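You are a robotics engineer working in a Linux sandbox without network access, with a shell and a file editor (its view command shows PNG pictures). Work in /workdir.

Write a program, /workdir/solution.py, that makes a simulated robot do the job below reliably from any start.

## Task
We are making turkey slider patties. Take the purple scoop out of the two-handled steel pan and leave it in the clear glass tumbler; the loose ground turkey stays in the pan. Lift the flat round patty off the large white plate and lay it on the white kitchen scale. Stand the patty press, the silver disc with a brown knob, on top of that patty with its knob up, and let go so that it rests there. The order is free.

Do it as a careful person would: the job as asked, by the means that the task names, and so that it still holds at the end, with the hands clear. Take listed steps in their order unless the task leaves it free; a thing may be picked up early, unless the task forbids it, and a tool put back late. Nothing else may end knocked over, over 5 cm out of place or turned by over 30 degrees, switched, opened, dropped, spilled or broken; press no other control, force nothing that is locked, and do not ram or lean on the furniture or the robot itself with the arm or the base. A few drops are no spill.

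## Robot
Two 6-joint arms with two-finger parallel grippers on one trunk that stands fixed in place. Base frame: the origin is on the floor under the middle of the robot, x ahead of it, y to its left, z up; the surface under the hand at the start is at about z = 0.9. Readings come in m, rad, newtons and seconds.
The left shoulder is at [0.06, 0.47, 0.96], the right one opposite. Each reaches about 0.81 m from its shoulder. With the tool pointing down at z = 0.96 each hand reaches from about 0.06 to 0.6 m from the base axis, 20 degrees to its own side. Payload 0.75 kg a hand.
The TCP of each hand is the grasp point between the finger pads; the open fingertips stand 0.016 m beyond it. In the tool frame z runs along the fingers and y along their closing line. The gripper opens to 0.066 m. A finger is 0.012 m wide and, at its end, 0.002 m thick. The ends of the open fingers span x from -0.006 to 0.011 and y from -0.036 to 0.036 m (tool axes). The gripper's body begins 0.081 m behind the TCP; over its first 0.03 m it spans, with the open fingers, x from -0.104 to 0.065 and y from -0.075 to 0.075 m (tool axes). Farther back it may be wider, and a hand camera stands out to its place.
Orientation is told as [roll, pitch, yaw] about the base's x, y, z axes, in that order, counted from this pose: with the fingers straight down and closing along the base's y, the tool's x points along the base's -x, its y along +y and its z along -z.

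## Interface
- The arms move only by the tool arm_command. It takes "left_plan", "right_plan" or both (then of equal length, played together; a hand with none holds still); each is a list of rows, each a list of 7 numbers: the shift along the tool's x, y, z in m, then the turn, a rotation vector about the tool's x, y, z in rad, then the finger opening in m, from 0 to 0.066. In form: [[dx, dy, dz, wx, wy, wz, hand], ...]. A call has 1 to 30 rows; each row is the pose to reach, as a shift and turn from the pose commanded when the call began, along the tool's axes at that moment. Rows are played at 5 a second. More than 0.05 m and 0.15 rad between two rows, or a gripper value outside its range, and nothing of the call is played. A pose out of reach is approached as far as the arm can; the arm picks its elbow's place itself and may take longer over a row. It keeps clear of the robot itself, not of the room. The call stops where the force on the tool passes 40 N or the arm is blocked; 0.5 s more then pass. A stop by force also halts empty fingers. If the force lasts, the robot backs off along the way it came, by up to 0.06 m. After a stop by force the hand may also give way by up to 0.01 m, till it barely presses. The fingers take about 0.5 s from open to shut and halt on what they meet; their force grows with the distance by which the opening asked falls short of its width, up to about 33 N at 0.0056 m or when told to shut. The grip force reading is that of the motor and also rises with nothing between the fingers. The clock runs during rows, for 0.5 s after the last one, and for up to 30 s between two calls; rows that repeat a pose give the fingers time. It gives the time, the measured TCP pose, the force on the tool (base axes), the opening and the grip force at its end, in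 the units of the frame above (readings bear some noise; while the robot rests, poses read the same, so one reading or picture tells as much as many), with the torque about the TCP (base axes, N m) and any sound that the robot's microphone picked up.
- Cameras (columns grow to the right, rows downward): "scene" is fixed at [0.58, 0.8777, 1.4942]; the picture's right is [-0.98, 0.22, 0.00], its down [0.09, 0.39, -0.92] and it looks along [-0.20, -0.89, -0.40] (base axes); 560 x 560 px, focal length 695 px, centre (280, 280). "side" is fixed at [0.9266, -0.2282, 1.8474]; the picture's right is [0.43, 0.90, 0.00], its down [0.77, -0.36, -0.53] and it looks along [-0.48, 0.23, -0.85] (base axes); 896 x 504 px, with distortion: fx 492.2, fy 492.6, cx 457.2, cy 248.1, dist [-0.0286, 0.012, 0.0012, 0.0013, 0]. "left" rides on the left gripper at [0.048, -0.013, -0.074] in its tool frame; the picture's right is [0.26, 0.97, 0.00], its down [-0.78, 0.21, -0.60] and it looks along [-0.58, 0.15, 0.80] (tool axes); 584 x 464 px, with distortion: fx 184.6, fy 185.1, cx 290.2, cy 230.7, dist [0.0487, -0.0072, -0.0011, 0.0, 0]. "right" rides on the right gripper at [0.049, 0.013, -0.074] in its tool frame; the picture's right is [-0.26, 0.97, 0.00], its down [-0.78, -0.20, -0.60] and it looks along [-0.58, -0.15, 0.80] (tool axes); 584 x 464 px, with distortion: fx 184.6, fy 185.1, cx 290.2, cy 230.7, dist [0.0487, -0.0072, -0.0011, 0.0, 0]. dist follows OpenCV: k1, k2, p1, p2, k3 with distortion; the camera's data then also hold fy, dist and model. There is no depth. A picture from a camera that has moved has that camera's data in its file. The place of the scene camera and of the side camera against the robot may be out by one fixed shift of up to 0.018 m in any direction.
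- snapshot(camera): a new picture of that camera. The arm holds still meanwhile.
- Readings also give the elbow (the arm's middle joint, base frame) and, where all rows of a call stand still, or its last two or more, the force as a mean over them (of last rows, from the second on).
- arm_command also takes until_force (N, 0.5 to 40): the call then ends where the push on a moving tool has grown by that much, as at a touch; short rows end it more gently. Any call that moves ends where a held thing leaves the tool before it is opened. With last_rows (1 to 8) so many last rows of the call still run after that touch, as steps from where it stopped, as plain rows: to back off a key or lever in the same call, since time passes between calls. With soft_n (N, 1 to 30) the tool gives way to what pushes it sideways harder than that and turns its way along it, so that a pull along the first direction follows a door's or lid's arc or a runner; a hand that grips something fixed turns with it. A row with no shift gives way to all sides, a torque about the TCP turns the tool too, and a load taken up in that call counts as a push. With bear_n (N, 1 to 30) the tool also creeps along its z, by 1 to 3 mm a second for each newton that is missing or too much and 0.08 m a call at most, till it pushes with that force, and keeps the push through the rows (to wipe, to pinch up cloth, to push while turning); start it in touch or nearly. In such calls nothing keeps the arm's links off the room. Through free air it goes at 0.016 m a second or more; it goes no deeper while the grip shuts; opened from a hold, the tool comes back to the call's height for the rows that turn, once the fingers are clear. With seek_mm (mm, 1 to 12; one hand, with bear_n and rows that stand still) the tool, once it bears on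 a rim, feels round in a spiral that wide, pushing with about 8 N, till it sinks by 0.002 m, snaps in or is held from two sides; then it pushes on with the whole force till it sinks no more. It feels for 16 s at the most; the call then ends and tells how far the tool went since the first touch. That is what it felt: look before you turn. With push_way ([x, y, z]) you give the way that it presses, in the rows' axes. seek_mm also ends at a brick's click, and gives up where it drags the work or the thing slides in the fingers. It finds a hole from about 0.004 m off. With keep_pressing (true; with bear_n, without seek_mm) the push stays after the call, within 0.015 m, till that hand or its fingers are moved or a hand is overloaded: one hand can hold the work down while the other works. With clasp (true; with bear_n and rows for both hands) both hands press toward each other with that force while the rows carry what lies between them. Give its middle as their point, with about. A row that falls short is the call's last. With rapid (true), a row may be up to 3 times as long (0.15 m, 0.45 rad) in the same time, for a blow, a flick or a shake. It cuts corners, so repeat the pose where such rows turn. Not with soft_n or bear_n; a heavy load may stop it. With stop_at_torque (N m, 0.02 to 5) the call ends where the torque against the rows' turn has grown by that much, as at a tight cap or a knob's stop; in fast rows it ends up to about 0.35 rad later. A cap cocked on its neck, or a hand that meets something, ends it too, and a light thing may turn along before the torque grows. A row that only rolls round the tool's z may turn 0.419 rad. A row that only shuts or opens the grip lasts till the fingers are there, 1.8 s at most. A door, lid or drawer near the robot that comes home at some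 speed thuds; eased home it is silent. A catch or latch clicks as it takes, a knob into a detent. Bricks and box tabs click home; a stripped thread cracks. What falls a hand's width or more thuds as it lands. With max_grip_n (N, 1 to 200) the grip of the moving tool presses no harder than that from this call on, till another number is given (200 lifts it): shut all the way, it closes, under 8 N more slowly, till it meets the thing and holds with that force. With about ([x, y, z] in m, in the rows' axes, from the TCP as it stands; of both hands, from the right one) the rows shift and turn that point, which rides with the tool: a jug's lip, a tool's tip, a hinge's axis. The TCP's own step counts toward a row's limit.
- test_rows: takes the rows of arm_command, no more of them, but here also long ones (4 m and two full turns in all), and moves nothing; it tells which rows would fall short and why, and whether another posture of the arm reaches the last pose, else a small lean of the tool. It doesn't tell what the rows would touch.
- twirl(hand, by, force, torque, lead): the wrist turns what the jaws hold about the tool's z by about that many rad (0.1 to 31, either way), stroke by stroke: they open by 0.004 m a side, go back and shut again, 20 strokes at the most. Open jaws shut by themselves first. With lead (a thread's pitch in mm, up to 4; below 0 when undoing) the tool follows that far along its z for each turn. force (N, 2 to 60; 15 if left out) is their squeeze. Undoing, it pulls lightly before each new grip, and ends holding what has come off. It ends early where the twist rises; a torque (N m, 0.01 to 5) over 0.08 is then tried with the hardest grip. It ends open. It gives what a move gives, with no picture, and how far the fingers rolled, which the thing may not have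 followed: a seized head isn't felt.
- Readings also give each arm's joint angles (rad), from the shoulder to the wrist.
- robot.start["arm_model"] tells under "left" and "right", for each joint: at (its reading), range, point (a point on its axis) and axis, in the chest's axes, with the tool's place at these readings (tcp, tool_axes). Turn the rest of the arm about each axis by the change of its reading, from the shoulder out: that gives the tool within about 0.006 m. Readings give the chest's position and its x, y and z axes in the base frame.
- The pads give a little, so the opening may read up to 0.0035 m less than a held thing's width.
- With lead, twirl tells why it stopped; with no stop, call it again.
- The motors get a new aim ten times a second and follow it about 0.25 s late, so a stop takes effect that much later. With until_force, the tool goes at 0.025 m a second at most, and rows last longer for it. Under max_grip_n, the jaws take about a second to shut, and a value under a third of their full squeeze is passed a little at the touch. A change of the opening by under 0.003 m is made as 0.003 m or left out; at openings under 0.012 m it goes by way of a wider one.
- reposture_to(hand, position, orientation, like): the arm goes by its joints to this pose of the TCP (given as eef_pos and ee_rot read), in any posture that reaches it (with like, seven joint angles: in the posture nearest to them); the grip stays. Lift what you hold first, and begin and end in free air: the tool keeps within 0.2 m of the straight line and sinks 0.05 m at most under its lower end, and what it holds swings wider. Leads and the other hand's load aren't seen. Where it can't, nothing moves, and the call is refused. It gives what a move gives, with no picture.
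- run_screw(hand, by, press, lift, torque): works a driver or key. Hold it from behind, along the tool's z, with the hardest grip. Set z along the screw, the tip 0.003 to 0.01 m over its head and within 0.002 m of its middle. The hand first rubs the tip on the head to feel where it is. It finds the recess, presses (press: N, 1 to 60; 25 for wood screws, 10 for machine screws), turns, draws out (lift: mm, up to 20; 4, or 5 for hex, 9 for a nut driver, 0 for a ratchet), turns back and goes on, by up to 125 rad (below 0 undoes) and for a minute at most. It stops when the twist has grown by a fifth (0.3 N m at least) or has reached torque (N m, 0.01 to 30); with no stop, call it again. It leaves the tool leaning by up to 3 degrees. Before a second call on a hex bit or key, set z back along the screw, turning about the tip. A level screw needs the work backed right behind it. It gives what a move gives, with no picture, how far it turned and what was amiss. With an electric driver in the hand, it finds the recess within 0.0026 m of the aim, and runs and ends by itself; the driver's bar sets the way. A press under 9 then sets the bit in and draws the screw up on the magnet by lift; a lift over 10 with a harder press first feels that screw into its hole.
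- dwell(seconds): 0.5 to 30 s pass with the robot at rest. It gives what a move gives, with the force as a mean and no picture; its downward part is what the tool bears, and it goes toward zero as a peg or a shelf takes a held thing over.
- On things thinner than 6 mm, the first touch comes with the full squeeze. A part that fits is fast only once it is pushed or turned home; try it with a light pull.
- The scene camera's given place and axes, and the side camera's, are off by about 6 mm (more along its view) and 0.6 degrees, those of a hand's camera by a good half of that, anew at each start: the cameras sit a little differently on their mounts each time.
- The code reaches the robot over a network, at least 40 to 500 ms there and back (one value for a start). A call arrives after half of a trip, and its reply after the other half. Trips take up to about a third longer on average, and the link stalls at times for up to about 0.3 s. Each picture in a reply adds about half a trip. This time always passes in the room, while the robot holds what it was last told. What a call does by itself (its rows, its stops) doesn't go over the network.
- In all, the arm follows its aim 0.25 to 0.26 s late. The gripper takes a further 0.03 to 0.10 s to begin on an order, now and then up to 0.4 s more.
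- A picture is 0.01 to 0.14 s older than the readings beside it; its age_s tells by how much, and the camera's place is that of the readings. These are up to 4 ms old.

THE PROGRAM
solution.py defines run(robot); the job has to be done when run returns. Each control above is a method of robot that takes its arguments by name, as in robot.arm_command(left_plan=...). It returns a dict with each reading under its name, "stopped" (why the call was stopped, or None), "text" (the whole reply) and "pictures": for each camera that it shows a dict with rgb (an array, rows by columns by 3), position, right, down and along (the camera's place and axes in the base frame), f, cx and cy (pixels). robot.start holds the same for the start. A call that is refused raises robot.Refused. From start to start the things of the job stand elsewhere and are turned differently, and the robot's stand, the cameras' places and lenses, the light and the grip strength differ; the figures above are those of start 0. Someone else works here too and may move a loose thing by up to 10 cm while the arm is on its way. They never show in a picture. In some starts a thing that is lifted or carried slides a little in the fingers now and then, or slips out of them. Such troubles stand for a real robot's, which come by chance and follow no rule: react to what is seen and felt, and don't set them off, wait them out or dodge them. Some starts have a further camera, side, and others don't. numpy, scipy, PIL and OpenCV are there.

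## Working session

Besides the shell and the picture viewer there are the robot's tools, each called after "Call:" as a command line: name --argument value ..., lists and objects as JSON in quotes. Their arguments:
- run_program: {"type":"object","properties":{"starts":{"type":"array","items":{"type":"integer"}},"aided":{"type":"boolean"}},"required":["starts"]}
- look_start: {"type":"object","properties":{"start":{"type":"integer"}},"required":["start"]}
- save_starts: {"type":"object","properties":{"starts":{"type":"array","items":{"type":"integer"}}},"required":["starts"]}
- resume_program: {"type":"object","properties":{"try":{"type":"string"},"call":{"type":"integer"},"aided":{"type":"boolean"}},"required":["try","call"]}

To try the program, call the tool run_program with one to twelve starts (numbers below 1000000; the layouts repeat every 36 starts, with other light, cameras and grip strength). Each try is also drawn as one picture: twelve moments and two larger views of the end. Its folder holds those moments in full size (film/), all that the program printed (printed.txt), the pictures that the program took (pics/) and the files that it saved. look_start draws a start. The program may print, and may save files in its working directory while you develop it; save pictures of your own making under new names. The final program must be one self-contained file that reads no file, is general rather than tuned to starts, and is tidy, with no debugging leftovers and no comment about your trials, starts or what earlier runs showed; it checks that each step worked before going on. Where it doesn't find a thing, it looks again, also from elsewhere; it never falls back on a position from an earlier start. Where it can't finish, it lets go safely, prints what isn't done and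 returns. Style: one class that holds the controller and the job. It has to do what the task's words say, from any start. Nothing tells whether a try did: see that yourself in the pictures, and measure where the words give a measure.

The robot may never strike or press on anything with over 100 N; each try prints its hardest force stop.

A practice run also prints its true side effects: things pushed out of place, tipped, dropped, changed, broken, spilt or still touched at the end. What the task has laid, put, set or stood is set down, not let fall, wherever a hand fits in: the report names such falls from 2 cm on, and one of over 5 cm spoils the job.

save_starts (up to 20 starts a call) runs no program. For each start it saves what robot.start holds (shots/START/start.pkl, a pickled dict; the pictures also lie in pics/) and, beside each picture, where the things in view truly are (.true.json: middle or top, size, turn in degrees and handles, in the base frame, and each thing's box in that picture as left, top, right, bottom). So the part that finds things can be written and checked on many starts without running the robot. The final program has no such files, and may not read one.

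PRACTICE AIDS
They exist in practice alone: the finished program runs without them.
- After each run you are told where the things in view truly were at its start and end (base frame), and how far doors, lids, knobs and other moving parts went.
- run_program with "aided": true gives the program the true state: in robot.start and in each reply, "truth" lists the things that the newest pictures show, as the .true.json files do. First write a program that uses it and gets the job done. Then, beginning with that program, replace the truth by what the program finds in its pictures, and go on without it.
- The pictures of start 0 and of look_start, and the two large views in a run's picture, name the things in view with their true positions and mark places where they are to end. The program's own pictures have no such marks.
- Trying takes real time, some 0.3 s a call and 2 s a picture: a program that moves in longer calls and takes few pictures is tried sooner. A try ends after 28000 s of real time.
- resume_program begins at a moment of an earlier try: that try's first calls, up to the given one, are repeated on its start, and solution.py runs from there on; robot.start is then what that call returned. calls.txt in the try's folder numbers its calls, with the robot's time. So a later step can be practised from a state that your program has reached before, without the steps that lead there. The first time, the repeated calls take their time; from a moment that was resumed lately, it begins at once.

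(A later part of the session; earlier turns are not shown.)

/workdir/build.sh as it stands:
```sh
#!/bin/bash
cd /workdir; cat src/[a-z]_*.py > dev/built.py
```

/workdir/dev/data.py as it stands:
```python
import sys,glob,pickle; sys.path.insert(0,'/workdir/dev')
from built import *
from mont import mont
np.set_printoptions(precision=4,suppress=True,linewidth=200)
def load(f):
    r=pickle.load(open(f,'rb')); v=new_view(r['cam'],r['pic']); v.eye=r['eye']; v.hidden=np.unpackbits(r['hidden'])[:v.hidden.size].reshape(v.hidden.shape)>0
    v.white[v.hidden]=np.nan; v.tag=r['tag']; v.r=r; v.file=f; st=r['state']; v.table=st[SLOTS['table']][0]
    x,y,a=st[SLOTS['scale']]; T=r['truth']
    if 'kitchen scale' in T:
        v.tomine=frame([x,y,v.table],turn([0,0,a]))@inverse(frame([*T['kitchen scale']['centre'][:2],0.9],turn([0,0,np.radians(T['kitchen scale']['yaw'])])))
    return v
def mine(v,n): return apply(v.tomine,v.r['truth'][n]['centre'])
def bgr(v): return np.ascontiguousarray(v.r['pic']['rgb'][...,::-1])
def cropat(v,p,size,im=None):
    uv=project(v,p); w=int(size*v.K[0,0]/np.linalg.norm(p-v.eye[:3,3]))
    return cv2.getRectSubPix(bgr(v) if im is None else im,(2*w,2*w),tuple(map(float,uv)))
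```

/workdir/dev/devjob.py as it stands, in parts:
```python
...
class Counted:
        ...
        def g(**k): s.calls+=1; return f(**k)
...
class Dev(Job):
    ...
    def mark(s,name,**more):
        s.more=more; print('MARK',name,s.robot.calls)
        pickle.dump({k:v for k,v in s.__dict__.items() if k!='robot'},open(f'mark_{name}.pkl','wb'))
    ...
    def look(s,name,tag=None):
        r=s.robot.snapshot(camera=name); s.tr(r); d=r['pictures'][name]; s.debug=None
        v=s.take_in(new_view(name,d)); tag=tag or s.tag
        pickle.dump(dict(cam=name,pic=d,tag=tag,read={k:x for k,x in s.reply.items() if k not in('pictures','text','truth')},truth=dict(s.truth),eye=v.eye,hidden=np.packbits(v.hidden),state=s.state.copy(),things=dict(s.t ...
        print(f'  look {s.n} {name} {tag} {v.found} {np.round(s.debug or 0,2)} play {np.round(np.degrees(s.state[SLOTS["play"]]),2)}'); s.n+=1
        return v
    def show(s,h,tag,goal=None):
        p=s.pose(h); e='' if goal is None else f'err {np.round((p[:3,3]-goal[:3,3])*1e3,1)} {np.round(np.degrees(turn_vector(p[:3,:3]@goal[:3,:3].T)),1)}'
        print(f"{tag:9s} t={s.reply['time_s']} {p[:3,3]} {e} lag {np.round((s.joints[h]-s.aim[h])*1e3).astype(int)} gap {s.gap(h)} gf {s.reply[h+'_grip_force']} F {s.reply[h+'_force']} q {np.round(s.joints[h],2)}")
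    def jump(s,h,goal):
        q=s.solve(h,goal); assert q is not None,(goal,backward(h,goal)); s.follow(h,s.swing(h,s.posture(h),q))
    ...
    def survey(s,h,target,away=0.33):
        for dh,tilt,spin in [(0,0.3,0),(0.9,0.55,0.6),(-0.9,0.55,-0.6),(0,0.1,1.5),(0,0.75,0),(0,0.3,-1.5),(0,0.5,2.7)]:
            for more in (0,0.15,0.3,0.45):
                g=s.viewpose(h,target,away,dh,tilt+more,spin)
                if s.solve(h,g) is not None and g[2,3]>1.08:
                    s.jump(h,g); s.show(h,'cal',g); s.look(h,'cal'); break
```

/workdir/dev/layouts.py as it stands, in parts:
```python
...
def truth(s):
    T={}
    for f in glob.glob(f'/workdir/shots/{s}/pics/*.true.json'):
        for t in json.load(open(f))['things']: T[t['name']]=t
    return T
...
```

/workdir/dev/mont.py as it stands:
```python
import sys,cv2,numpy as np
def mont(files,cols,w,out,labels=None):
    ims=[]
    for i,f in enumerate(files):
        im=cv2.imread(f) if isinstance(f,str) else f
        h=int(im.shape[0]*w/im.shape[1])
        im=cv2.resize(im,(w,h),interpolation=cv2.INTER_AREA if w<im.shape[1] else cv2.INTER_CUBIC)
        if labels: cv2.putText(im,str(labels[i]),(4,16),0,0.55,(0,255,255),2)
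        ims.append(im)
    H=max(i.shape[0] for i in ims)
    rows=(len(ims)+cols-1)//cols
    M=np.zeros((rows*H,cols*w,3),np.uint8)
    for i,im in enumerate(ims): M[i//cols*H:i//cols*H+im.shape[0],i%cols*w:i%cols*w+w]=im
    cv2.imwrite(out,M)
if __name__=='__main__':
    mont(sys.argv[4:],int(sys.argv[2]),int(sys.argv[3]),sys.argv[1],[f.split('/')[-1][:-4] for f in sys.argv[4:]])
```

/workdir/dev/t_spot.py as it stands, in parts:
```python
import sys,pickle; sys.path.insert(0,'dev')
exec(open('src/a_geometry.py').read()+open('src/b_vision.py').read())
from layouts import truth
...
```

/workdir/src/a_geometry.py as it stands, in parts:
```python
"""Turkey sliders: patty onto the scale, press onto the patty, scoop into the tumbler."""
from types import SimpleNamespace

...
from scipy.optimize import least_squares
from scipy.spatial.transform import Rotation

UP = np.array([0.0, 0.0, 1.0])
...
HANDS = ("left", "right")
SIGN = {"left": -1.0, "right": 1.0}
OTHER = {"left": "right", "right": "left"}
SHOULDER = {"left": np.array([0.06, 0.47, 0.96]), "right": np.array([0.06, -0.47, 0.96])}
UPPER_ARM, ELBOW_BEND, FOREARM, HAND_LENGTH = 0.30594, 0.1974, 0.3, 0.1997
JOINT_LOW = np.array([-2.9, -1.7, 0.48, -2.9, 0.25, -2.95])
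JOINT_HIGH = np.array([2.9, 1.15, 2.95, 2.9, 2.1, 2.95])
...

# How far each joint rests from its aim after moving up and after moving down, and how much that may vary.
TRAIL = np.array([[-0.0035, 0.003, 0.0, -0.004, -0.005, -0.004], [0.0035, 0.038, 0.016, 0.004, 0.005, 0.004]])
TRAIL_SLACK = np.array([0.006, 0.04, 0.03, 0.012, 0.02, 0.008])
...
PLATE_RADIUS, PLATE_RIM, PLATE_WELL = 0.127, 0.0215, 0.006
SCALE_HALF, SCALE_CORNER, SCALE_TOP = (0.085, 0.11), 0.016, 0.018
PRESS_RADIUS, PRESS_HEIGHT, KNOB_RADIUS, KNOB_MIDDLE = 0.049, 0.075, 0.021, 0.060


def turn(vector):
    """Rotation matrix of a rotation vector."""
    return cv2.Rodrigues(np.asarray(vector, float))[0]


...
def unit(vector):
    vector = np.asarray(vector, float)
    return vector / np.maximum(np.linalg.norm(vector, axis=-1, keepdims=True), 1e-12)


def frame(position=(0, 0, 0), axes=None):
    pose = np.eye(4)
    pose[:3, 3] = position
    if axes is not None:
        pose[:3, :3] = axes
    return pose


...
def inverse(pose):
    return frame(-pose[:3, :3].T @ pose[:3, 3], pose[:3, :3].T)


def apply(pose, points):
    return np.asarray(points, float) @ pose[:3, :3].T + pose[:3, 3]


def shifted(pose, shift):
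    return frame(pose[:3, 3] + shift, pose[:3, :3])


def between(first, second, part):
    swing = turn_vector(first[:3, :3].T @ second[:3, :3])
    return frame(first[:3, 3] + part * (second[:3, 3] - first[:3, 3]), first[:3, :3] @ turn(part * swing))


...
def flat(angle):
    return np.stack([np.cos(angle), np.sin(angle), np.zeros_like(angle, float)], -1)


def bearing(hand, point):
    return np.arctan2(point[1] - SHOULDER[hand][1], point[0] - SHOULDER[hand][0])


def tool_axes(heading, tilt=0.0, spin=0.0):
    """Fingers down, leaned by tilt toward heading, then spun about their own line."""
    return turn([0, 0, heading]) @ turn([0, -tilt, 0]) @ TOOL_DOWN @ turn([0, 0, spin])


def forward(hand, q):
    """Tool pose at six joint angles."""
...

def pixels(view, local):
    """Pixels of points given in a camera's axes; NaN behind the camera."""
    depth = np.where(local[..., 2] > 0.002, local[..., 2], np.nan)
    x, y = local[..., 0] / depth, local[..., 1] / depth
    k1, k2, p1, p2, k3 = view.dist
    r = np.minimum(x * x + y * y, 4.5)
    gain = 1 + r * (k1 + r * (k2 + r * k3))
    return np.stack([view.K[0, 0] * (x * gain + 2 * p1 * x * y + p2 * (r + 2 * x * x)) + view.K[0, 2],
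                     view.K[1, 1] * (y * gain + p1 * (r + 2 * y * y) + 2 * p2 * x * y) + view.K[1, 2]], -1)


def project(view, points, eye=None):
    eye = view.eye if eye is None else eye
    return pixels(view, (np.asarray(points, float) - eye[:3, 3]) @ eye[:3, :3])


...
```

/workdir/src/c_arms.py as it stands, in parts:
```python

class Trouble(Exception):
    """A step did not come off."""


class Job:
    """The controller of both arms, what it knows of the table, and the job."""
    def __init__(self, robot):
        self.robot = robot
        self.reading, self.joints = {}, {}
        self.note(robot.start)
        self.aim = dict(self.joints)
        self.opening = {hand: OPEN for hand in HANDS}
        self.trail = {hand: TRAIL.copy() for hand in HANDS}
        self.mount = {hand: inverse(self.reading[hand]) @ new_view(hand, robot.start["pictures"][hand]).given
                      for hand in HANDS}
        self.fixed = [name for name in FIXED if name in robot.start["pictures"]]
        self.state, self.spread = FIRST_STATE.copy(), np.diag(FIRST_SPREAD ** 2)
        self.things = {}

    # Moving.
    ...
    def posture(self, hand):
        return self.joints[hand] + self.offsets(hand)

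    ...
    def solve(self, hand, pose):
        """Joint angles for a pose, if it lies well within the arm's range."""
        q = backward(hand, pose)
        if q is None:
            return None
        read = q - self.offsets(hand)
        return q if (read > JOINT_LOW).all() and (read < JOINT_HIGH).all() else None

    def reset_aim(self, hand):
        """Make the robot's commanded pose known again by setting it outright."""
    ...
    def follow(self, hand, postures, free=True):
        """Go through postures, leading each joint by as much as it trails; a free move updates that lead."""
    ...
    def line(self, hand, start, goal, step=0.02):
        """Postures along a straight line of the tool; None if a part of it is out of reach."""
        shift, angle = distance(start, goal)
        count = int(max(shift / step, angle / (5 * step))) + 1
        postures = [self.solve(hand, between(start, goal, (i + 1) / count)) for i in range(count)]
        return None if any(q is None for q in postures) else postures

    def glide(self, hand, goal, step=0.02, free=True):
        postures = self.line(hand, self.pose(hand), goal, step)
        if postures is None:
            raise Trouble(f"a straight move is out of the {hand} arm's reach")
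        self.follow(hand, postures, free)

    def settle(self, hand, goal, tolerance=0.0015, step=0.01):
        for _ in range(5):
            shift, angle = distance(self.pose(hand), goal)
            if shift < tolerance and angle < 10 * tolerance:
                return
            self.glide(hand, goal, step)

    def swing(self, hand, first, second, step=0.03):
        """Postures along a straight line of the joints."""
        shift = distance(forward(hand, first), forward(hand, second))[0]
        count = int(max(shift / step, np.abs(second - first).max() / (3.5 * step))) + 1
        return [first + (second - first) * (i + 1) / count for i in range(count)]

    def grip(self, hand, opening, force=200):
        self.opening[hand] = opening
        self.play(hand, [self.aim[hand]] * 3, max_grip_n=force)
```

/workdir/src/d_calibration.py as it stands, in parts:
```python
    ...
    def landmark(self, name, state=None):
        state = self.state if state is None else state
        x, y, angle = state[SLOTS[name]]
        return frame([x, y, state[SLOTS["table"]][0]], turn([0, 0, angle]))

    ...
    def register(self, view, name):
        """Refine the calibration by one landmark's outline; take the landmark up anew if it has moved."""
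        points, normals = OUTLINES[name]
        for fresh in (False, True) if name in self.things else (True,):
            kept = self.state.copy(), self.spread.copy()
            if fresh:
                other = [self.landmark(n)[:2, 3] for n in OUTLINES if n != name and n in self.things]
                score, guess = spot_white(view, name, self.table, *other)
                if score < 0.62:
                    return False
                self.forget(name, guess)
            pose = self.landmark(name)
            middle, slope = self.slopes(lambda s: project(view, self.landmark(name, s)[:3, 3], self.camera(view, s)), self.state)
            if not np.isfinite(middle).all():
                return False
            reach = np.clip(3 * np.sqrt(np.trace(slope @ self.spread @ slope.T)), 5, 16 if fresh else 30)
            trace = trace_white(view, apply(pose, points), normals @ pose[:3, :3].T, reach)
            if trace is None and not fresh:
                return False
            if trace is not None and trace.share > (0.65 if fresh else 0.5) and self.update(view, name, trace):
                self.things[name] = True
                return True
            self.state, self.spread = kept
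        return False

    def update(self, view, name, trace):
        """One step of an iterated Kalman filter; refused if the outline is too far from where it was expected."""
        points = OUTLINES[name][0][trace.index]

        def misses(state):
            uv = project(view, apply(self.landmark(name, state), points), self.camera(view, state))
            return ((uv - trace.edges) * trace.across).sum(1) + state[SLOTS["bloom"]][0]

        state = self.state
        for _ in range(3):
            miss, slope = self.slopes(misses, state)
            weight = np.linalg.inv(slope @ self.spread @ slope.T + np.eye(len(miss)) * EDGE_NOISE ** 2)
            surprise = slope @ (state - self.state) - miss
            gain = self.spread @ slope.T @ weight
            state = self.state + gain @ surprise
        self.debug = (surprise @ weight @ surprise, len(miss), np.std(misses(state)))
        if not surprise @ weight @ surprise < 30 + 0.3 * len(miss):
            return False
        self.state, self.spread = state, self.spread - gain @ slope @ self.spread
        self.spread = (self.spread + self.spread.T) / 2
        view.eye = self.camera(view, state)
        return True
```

View /workdir/pics/a.png

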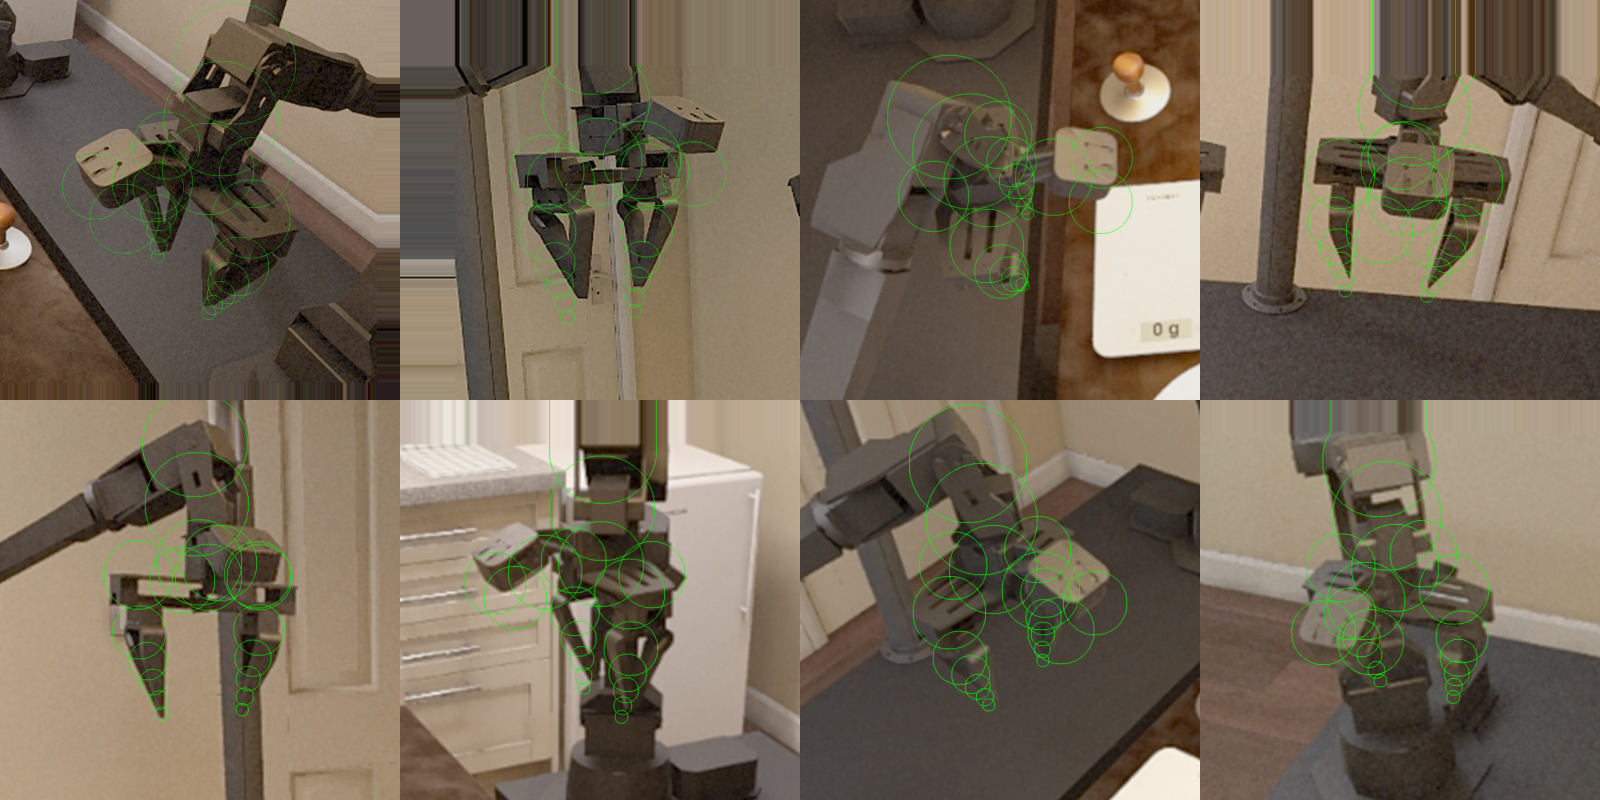

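View /workdir/pics/b.png

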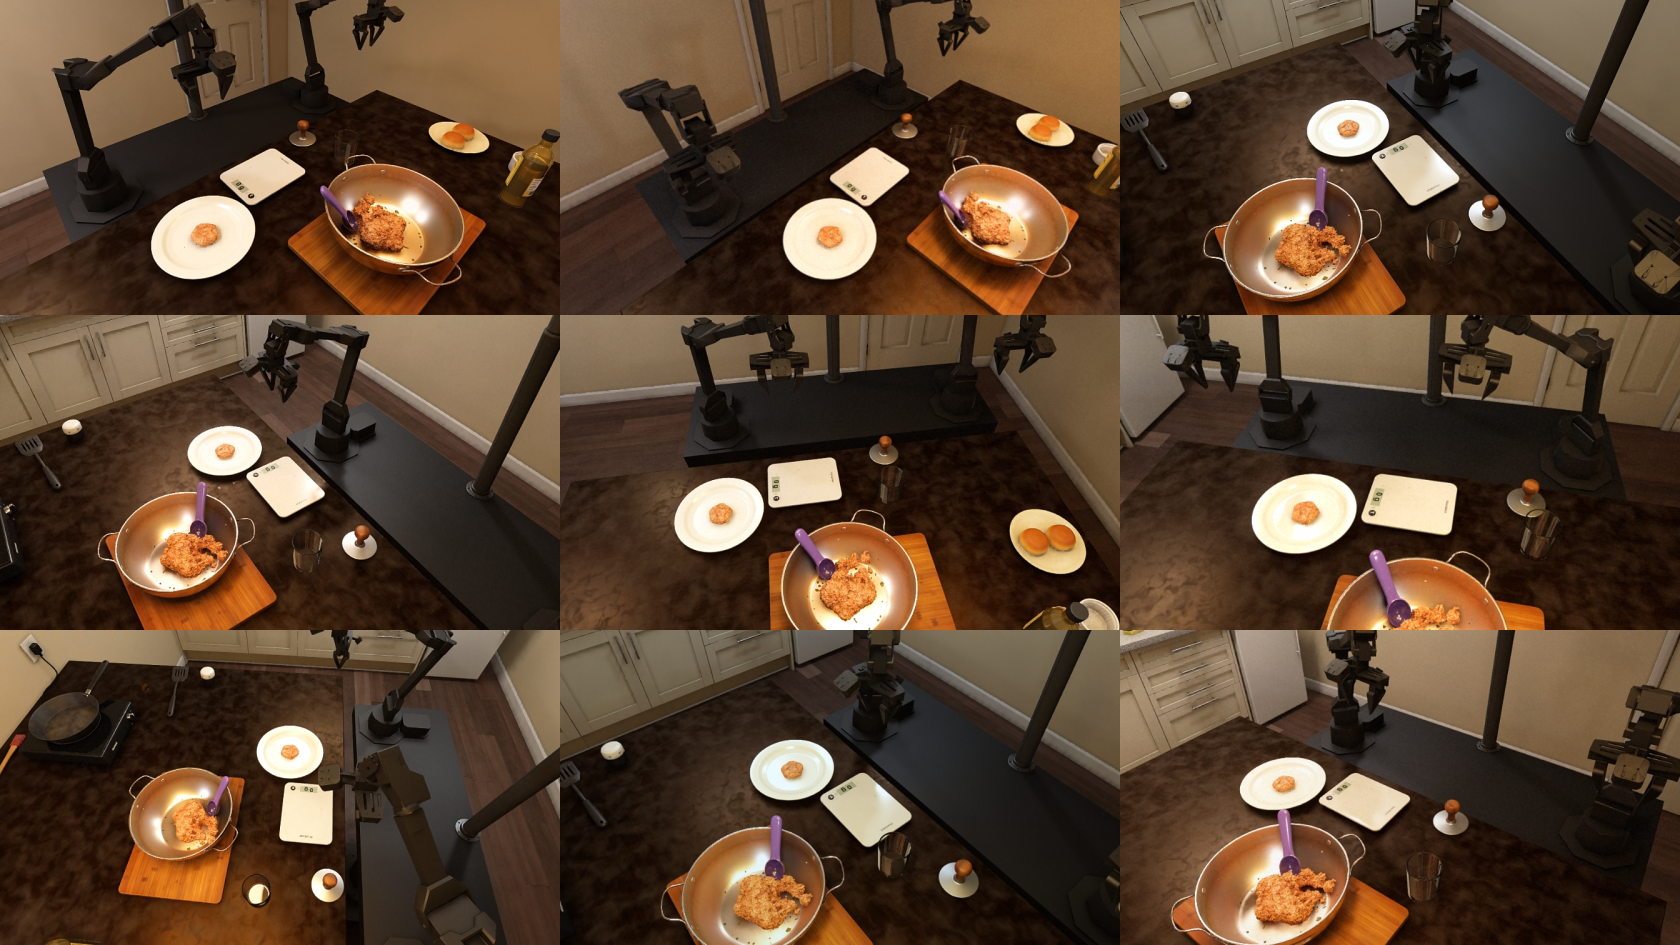

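```bash
cd /workdir; python3 - <<'E'
import re
p='src/a_geometry.py'; s=open(p).read()
s=s.replace('''
# How far each joint rests''','''# Spheres (x, y, z, radius) around one finger and around the rest of a hand; the last one is the wrist.
FINGER_BALLS = np.array([[0.004, 0.002, 0.011, 0.006], [0.004, 0.004, 0.0, 0.008], [0.004, 0.008, -0.015, 0.011],
                         [0.003, 0.012, -0.032, 0.016], [0.002, 0.018, -0.055, 0.022]])
HAND_BALLS = np.array([[0, 0.052, -0.1, 0.03], [0, -0.052, -0.1, 0.03], [0, 0, -0.11, 0.035], [0.048, 0, -0.095, 0.028],
                       [-0.04, 0, -0.12, 0.025], [-0.08, 0, -0.11, 0.033], [0, 0, -0.155, 0.04], [0, 0, -0.2, 0.042]])
PAD = np.array([0.003, 0.0, 0.003])

# How far each joint rests''')
s=s.replace('''PRESS_RADIUS, PRESS_HEIGHT, KNOB_RADIUS, KNOB_MIDDLE = 0.049, 0.075, 0.021, 0.060
''','''KNOB_MIDDLE = 0.057
TUMBLER_BORE, TUMBLER_FLOOR, TUMBLER_RIM = 0.036, 0.015, 0.092
PAN_RADIUS, PAN_RIM = 0.155, 0.118
SCOOP_LENGTH = 0.164
# Level circles that show as edges: radius, height and weight.
RINGS = {"tumbler": [(0.039, 0.092, 0.65), (0.0345, 0.005, 0.35)], "press": [(0.0495, 0.004, 0.65), (0.019, 0.066, 0.35)],
         "pan": [(PAN_RADIUS, PAN_RIM, 1.0)]}
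# Upright cylinders to keep out of: radius and top.
CYLINDERS = {"tumbler": [(0.041, TUMBLER_RIM)], "press": [(0.05, 0.008), (0.02, 0.075)], "patty": [(0.04, 0.012)],
             "pan": [(PAN_RADIUS + 0.004, PAN_RIM + 0.003), (0.215, 0.105)], "plate": [(PLATE_RADIUS, PLATE_RIM)],
             "scale": [(0.125, SCALE_TOP + 0.003)]}
''')
s=s.replace('''def between(''','''def moved(pose, balls):
    return np.c_[apply(pose, balls[:, :3]), balls[:, 3]]


def apart(first, second):
    """Least gap between two sets of spheres."""
    return (cdist(first[:, :3], second[:, :3]) - first[:, 3:] - second[:, 3]).min()


def between(''')
s=s.replace("from scipy.spatial.transform","from scipy.spatial.distance import cdist\nfrom scipy.spatial.transform")
s=s.replace('''def pixels(''','''def arm_balls(hand, q, gap):
    """Spheres around the fingers, the hand and the forearm."""
    finger = FINGER_BALLS + [0, gap / 2, 0, 0]
    balls = moved(forward(hand, q), np.r_[finger, finger * [1, -1, 1, 1], HAND_BALLS])
    rise = q[1] + ELBOW_BEND
    elbow = SHOULDER[hand] + UPPER_ARM * (np.sin(rise) * flat(SIGN[hand] * q[0]) + np.cos(rise) * UP)
    return np.r_[balls, np.linspace(balls[-1], np.r_[elbow, 0.05], 7)[1:]]


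def scoop_balls():
    """The scoop as spheres: z runs from the handle's end to the bowl, which opens toward x."""
    handle = [[0, side * 0.006, along, 0.006] for along in np.arange(0.008, 0.118, 0.004) for side in (-1, 1)]
    bowl = [[0.007 - size, *(np.sqrt(0.0245 * (0.0245 - 2 * size)) * flat(angle)[:2] + [0, SCOOP_LENGTH - 0.0245]), size]
            for size, count in ((0.003, 24), (0.007, 14), (0.011, 8)) for angle in np.arange(count) * 2 * np.pi / count]
    return np.array(handle + bowl), np.array(bowl)


SCOOP, BOWL = scoop_balls()
LOADS = {"scoop": SCOOP, "patty": np.array([[*(0.025 * flat(angle)), 0.01] for angle in np.arange(8) * np.pi / 4]),
         "press": np.array([[*(0.045 * flat(angle) + 0.005 * UP), 0.005] for angle in np.arange(24) * np.pi / 12])}


def pixels(''')
open(p,'w').write(s)
p='src/c_arms.py'; s=open(p).read()
s=s.replace('''

class Trouble(Exception):
    """A step did not come off."""
''','').replace('Trouble','RuntimeError')
s=s.replace("        self.things = {}\n","        self.landmarks, self.things, self.held = set(), {}, {}\n")
open(p,'w').write(s)
p='src/d_calibration.py'; s=open(p).read()
s=s.replace("self.things[name] = True","self.landmarks.add(name)").replace("in self.things","in self.landmarks")
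s=s.replace("        self.debug = (surprise @ weight @ surprise, len(miss), np.std(misses(state)))\n","")
open(p,'w').write(s)
E
cat > src/e_planning.py <<'E'

    # Planning. Arms and what they carry are spheres, the things on the table upright cylinders.

    def body(self, hand, q=None, gap=None, skip=()):
        q = self.posture(hand) if q is None else q
        balls = arm_balls(hand, q, self.gap(hand) if gap is None else gap)
        if hand in self.held and self.held[hand].name not in skip:
            return np.r_[balls, moved(forward(hand, q) @ self.held[hand].pose, LOADS[self.held[hand].name])]
        return balls

    def room(self, hand, postures, gap=None, skip=()):
        """Least clearance of an arm and its load in some postures."""
        balls = np.concatenate([self.body(hand, q, gap, skip) for q in postures])
        trunk = [[0, 0, height, 0.04] for height in np.arange(0.9, 1.6, 0.05)]
        gaps = [(balls[:, 2] - balls[:, 3]).min() - self.table, apart(balls, np.array(trunk))]
        if "arm" not in skip:
            gaps.append(apart(balls, self.body(OTHER[hand], skip=skip)))
        for name, pose in {**self.things, **{name: self.landmark(name) for name in self.landmarks}}.items():
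            if name in skip:
                continue
            if name == "scoop":
                gaps.append(apart(balls, moved(pose, SCOOP)))
            for radius, top in CYLINDERS.get(name, ()):
                out, over = np.linalg.norm(balls[:, :2] - pose[:2, 3], axis=1) - radius, balls[:, 2] - pose[2, 3] - top
                gap = np.where(np.minimum(out, over) > 0, np.hypot(out, over), np.maximum(out, over))
                gaps.append((gap - balls[:, 3]).min())
        return min(gaps)

    def ease(self, hand, postures):
        """How comfortable postures are, 1 at best: far from the joints' limits and with little twist of the forearm."""
        read = np.array(postures) - self.offsets(hand)
        return min(np.minimum(read - JOINT_LOW, JOINT_HIGH - read).min() / 0.25, 1) - 0.1 * np.abs(read[:, 3]).max()

    def reach(self, hand, poses):
        """Postures for poses that follow each other closely; None if the arm cannot go through them."""
        postures = []
        for pose in poses:
            q = self.solve(hand, pose)
            if q is None or postures and np.abs(q - postures[-1]).max() > 1.2:
                return None
            postures.append(q)
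        return postures

    def route(self, hand, goal, margin, level=False, skip=()):
        """Postures to a goal that keep clear of everything, or None; on a level route the tool goes in straight lines."""
        start = self.posture(hand)
        first, last = forward(hand, start), forward(hand, goal)
        margin = min(margin, self.room(hand, [start, goal], skip=skip) - 0.002)
        if level:
            middle, side = between(first, last, 0.5), unit(np.cross(UP, last[:3, 3] - first[:3, 3]))
            detours = [[shifted(middle, out * side * np.sign(side[0]))] for out in (0.03, -0.03, 0.06, 0.1)]
            detours += [[shifted(first, rise * UP), shifted(last, rise * UP)] for rise in (0.02, 0.05, 0.08, 0.11)]
            detours = [self.reach(hand, poses) for poses in detours]
        else:
            detours = [[q - [0, rise, 0, 0, 0, 0] for q in (start, goal)] for rise in (0.1, 0.2, 0.35, 0.5)]
            offsets = np.random.default_rng(0).normal([0, -0.3, 0, 0, 0, 0], [0.3, 0.3, 0.4, 0.5, 0.4, 0.8], (60, 6))
            detours += [[(start + goal) / 2 + offset] for offset in offsets * np.linspace(0.3, 1.3, 60)[:, None]]
        for stops in [[]] + [stops for stops in detours if stops is not None]:
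            if stops and self.ease(hand, stops) < 0 or any(self.solve(hand, forward(hand, q)) is None for q in stops):
                continue
            legs = [self.line(hand, forward(hand, a), forward(hand, b)) if level else self.swing(hand, a, b)
                    for a, b in zip([start, *stops], [*stops, goal])]
            if None not in legs and self.room(hand, sum(legs, []), skip=skip) > margin:
                return sum(legs, [])
        return None

    def travel(self, hand, pose, margin=0.03, level=False, skip=()):
        goal = self.solve(hand, pose)
        postures = None if goal is None else self.route(hand, goal, margin, level, skip)
        if postures is None:
            raise RuntimeError(f"the {hand} arm has no clear way")
        self.follow(hand, postures)

    def park(self, hand):
        self.travel(hand, frame([0.27, -0.55 * SIGN[hand], 1.2], tool_axes(-0.3 * SIGN[hand], 0.2)))

    def look_at(self, hand, target, away, swing=0.0, tilt=0.3, spin=0.0):
        """A picture of a point from about the given side, or from the nearest free place; None if there is none."""
        changes = sorted(product((0, 0.15, -0.15, 0.3, 0.45, 0.6, 0.8), (0, 0.3, -0.3, 0.6, -0.6), (0, 0.04, 0.08, 0.14, 0.22)),
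                         key=lambda change: np.abs(change) @ (1, 1, 5))
        for lean, aside, farther in changes:
            axes = tool_axes(bearing(hand, target) + swing + aside, tilt + lean, spin)
            q = self.solve(hand, frame(target - axes @ ((away + farther) * unit([-0.1, 0, 1]) + self.mount[hand][:3, 3]), axes))
            postures = q is not None and self.room(hand, [q]) > 0.04 and self.route(hand, q, 0.03)
            if postures:
                self.follow(hand, postures)
                return self.look(hand)
        return None
E
sed -i 's/^from types import SimpleNamespace/from itertools import product\nfrom types import SimpleNamespace/' src/a_geometry.py
sed -i 's/things=dict(s.things))/things=dict(s.things),held=dict(s.held),q=dict(s.joints),tool={h:s.pose(h) for h in HANDS})/; s/ {np.round(s.debug or 0,2)}//; s/; s.debug=None//' dev/devjob.py
./build.sh
cat > solution.py <<'E'
import sys; sys.path.insert(0,'/workdir/dev')
from devjob import *
def run(robot):
    j=Dev(robot); h='right'
    for a in HANDS: j.reset_aim(a)
    j.park('left')
    j.jump(h,frame([0.27,-0.3,1.24],tool_axes(0.1,0.3))); j.look(h,'first')
    j.survey(h,(j.landmark('plate')[:3,3]+j.landmark('scale')[:3,3])/2); j.park(h)
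    for c in j.fixed: j.look(c,'s')
    j.survey('left',j.landmark('scale')[:3,3]+[0.02,0.1,0],0.36); j.park('left')
    def mine(n): return apply(j.landmark('scale')@inverse(frame([*j.truth['kitchen scale']['centre'][:2],0.9])),j.truth[n]['centre'])
    j.things['press']=frame(mine('patty press')*[1,1,0]+j.table*UP); j.things['tumbler']=frame(mine('tumbler')*[1,1,0]+j.table*UP)
    s=mine('purple portion scoop'); ax=tool_axes(np.pi/4,np.radians(36))@turn([0,0,np.pi]); S=frame(s-0.082*ax[:,2]+0.006*ax[:,0],ax)
    j.things['pan']=frame([s[0]+0.097,s[1]+0.073,j.table]); j.things['scoop']=S; j.mark('cal')
    ta=tool_axes(np.pi/4,1.0); g=frame(apply(S,[0,0,0.016])-ta@PAD,ta)
    print('room',j.room(h,[j.solve(h,g)],0.055,('scoop',)))
    j.travel(h,g@frame([0,0,-0.06])); j.look(h,'pre'); j.grip(h,0.055); j.glide(h,g,0.008); j.settle(h,g); j.show(h,'at',g); j.look(h,'at'); j.mark('at')
    j.grip(h,0.0); j.show(h,'shut',g); j.look(h,'shut'); j.held[h]=SimpleNamespace(name='scoop',pose=inverse(j.pose(h))@j.things.pop('scoop'))
    j.glide(h,shifted(g,-0.1*ax[:,2]+0.03*UP),0.01); j.show(h,'out'); j.look(h,'out'); j.look('scene','out')
    j.travel(h,frame([0.42,-0.03,1.16],tool_axes(1.0,0.9))); j.show(h,'show'); j.look(h,'show'); j.mark('show')
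    for c in j.fixed: j.look(c,'show')
    c=apply(j.pose(h)@j.held[h].pose,[0,0,0.09]); j.tag='carve'
    for sw,t in [(0,0.3),(0,0.9),(0,1.4),(0.7,0.9),(0.7,1.4),(-0.7,0.9),(-0.7,1.4),(1.3,1.2),(-1.2,1.2)]:
        v=j.look_at('left',c,0.19,sw,t); j.show('left','v'); print(j.truth['purple portion scoop'])
    j.park('left'); j.mark('end')
E
```

```text
(no output)
```

Call:
run_program --starts '[12]' --aided true

```text
start 12: the program ran to its end; ended at 156 s after 80 calls; force stops 0; side effects: scoop is still touched; picture: runs/024_start12/film.png
truly, at the start (base frame, m): purple portion scoop middle [0.654, -0.123, 0.984], turned 45.0 degrees; tumbler middle [0.461, 0.122, 0.946], turned -101.0 degrees; turkey patty middle [0.45, -0.38, 0.915]; kitchen scale pan top [0.37, -0.112, 0.918], turned 0.0 degrees; patty press middle [0.298, 0.102, 0.937], turned 6.0 degrees; kitchen scale middle [0.37, -0.13, 0.909], turned 0.0 degrees; kitchen scale tare button middle [0.425, -0.216, 0.919], slid to -0.0 (shut 0.0, open 0.002); white patty plate middle [0.45, -0.38, 0.912], turned -90.0 degrees
truly, at the end (base frame, m): purple portion scoop middle [0.434, -0.011, 1.106], turned 61.0 degrees; tumbler middle [0.461, 0.122, 0.946], turned -101.0 degrees; turkey patty middle [0.45, -0.38, 0.915]; kitchen scale pan top [0.37, -0.112, 0.918], turned 0.0 degrees; patty press middle [0.298, 0.102, 0.937], turned 6.0 degrees; kitchen scale middle [0.37, -0.13, 0.909], turned 0.0 degrees; kitchen scale tare button middle [0.425, -0.216, 0.919], slid to -0.0 (shut 0.0, open 0.002); ground turkey scrap middle [0.665, 0.006, 0.935]; ground turkey lump middle [0.669, -0.04, 0.934]; ground turkey scrap middle [0.693, 0.013, 0.923]; ground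 turkey lump middle [0.714, -0.069, 0.941]; ground turkey lump middle [0.711, -0.009, 0.927]; ground turkey lump middle [0.736, -0.044, 0.94]; steel mixing pan middle [0.751, -0.05, 0.969], turned -90.0 degrees; ground turkey lump middle [0.741, -0.098, 0.942]; parsley leaf middle [0.721, -0.126, 0.92], turned -90.0 degrees
truly, parts that move: kitchen scale tare button slides from 0 (shut) to 2 (open) mm: -0 at the start, -0 to -0 on the way, -0 at the end
```

```bash
cd /workdir; R=runs/024_start12; tail -45 $R/log.txt | cut -c1-230; cat > dev/t_ov.py <<'E'
from data import *
def draw(v,S,im=None,col=(0,255,0),k=3):
    im=cv2.resize(bgr(v),None,fx=k,fy=k,interpolation=cv2.INTER_CUBIC) if im is None else im
    m=np.zeros(im.shape[:2],np.uint8)
    for b in moved(S,SCOOP):
        pts=project(v,b[:3]+b[3]*(lambda u:flat(np.arange(12)*np.pi/6)@np.array([(a:=unit(np.cross(u,[.1,.2,1]))),np.cross(u,a),u]))(unit(b[:3]-v.eye[:3,3])))
        if np.isfinite(pts).all(): cv2.fillConvexPoly(m,((pts*k+(k-1)/2)*16).astype(np.int32),1,shift=4)
    cv2.drawContours(im,cv2.findContours(m,cv2.RETR_EXTERNAL,cv2.CHAIN_APPROX_NONE)[0],-1,col,1); return im
def show(v,S,size=0.11,out=330):
    im=draw(v,S); p=apply(S,[0,0,0.07]); uv=project(v,p)
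    if not np.isfinite(uv).all(): return np.zeros((out,out,3),np.uint8)
    w=min(int(3*size*v.K[0,0]/np.linalg.norm(p-v.eye[:3,3])),500)
    return cv2.resize(cv2.getRectSubPix(im,(2*w,2*w),tuple(map(float,uv*3))),(out,out),interpolation=cv2.INTER_AREA)
if __name__=='__main__':
    ims=[]
    for f in sorted(glob.glob(sys.argv[1]+'/snap*'))[-15:]:
        v=load(f)
        if 'right' in v.r['held']: ims.append(show(v,v.r['tool']['right']@v.r['held']['right'].pose))
    mont(ims,5,330,'pics/a.png')
E
python3 dev/t_ov.py $R
```

```text
  look 16 left cal ['scale', 'plate'] play [ 0.03  0.02  0.01  0.02  0.03 -0.01]
MARK cal 40
room 0.008757943710748011
  look 17 right pre [] play [0. 0. 0. 0. 0. 0.]
at        t=98.9 [ 0.6314 -0.1467  1.0415] err [ 1.4 -1.1 -2.8] [-0.3  0.  -0.3] lag [  2  39  -3 -10   3   4] gap 0.055 gf 0.2 F [14.9, 6.4, 0.5] q [ 0.42  0.51  1.2   0.59  0.53 -0.68]
  look 18 right at [] play [0. 0. 0. 0. 0. 0.]
MARK at 50
shut      t=100.6 [ 0.6308 -0.1463  1.0416] err [ 0.8 -0.7 -2.7] [-0.1  0.3 -0.3] lag [ 2 38 -2 -3  4  3] gap 0.0258 gf 32.9 F [12.0, 5.5, 0.2] q [ 0.42  0.51  1.21  0.6   0.53 -0.68]
  look 19 right shut [] play [0. 0. 0. 0. 0. 0.]
out       t=104.1 [ 0.5904 -0.1861  1.1489]  lag [ 4 50 11 -4 -1  1] gap 0.0258 gf 32.9 F [4.0, 2.8, -6.8] q [ 0.37  0.3   1.18  0.49  0.77 -0.54]
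  look 20 right out [] play [0. 0. 0. 0. 0. 0.]
  look 21 scene out ['scale', 'plate'] play [0. 0. 0. 0. 0. 0.]
show      t=106.9 [ 0.4185 -0.0315  1.1592]  lag [-4 40  7  5 -1 -7] gap 0.0258 gf 33.0 F [15.9, 17.9, 10.5] q [ 0.83  0.18  1.26  0.18  0.81 -0.17]
  look 22 right show [] play [0. 0. 0. 0. 0. 0.]
MARK show 57
  look 23 scene show ['plate', 'scale'] play [0. 0. 0. 0. 0. 0.]
  look 24 side show ['plate', 'scale'] play [0. 0. 0. 0. 0. 0.]
  look 25 left carve ['scale', 'plate'] play [ 0.02 -0.03 -0.03  0.06 -0.08 -0.01]
v         t=111.9 [0.4127 0.0538 1.1996]  lag [-2  1 17 -2  6  1] gap 0.0659 gf 0.1 F [-11.2, 14.0, -12.1] q [ 0.86  0.24  0.96  0.05  1.19 -0.06]
{'name': 'purple portion scoop', 'centre': [0.436, -0.009, 1.098], 'size': [0.164, 0.049, 0.026], 'yaw': 61.0, 'tilt': 58, 'foot_top_z': [1.02, 1.177]}
  look 26 left carve ['scale', 'plate'] play [ 0.01 -0.04 -0.02  0.06 -0.03 -0.  ]
v         t=113.6 [0.4066 0.064  1.1812]  lag [ 2 40 -8  0 18  0] gap 0.0659 gf 0.2 F [12.1, -14.5, 10.1] q [ 0.85  0.08  1.3   0.06  0.88 -0.08]
{'name': 'purple portion scoop', 'centre': [0.435, -0.009, 1.098], 'size': [0.164, 0.049, 0.026], 'yaw': 61.0, 'tilt': 58, 'foot_top_z': [1.02, 1.177]}
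  look 27 left carve [] play [0. 0. 0. 0. 0. 0.]
v         t=118.4 [0.3539 0.0721 1.1402]  lag [-3 33  0  3  4 -3] gap 0.0659 gf 0.0 F [5.5, -13.0, 1.3] q [ 1.14 -0.1   1.97 -1.7   0.54  1.82]
{'name': 'purple portion scoop', 'centre': [0.435, -0.01, 1.099], 'size': [0.164, 0.049, 0.026], 'yaw': 61.0, 'tilt': 58, 'foot_top_z': [1.021, 1.178]}
  look 28 left carve ['plate'] play [ 0.   -0.   -0.    0.01 -0.02  0.  ]
v         t=121.5 [0.3032 0.0392 1.2308]  lag [-2 -1 24  3 -7  9] gap 0.0659 gf 0.1 F [-3.2, 20.6, -15.9] q [ 1.34  0.26  0.89 -0.77  1.53  0.96]
{'name': 'purple portion scoop', 'centre': [0.435, -0.01, 1.1], 'size': [0.164, 0.049, 0.026], 'yaw': 61.0, 'tilt': 58, 'foot_top_z': [1.022, 1.178]}
  look 29 left carve [] play [0. 0. 0. 0. 0. 0.]
v         t=124.0 [0.3344 0.0332 1.1389]  lag [-4 37 -1 12  0 -6] gap 0.0659 gf 0.1 F [2.6, -17.7, 1.8] q [ 1.36  0.19  1.61 -1.45  1.15  1.7 ]
{'name': 'purple portion scoop', 'centre': [0.435, -0.01, 1.101], 'size': [0.164, 0.049, 0.026], 'yaw': 61.0, 'tilt': 58, 'foot_top_z': [1.022, 1.179]}
  look 30 left carve ['scale', 'plate'] play [ 0.   -0.05 -0.03  0.08  0.03 -0.02]
v         t=130.2 [0.4534 0.0731 1.1886]  lag [ 3  4 14 -4 -2  1] gap 0.0659 gf 0.0 F [-10.8, 4.3, -4.8] q [ 0.54  0.45  0.74  0.77  1.44 -0.99]
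{'name': 'purple portion scoop', 'centre': [0.434, -0.01, 1.102], 'size': [0.164, 0.049, 0.026], 'yaw': 61.0, 'tilt': 58, 'foot_top_z': [1.024, 1.18]}
  look 31 left carve ['plate'] play [ 0.01 -0.03 -0.03  0.08  0.01  0.04]
v         t=132.8 [0.4526 0.1101 1.1387]  lag [ 2 36  9 -6  1 -4] gap 0.0659 gf 0.0 F [17.5, -7.4, 1.5] q [ 0.39  0.26  1.51  1.48  1.18 -1.75]
{'name': 'purple portion scoop', 'centre': [0.434, -0.01, 1.102], 'size': [0.164, 0.049, 0.026], 'yaw': 61.0, 'tilt': 58, 'foot_top_z': [1.024, 1.181]}
  look 32 left carve [] play [0. 0. 0. 0. 0. 0.]
v         t=142.1 [0.3372 0.033  1.1478]  lag [-4  6  2 10  1  0] gap 0.0659 gf 0.1 F [-0.8, 4.8, 1.8] q [ 1.35  0.18  1.56 -1.38  1.15  1.64]
{'name': 'purple portion scoop', 'centre': [0.434, -0.01, 1.104], 'size': [0.164, 0.049, 0.026], 'yaw': 61.0, 'tilt': 58, 'foot_top_z': [1.026, 1.182]}
  look 33 left carve ['plate'] play [ 0.08 -0.01 -0.02 -0.01 -0.08 -0.08]
v         t=150.2 [0.4707 0.0924 1.1662]  lag [  4   1  13 -11  -5   3] gap 0.0659 gf 0.1 F [-14.2, 5.0, -4.4] q [ 0.41  0.49  0.93  1.19  1.45 -1.4 ]
{'name': 'purple portion scoop', 'centre': [0.434, -0.01, 1.105], 'size': [0.164, 0.049, 0.026], 'yaw': 61.0, 'tilt': 58, 'foot_top_z': [1.027, 1.183]}
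MARK end 80
```

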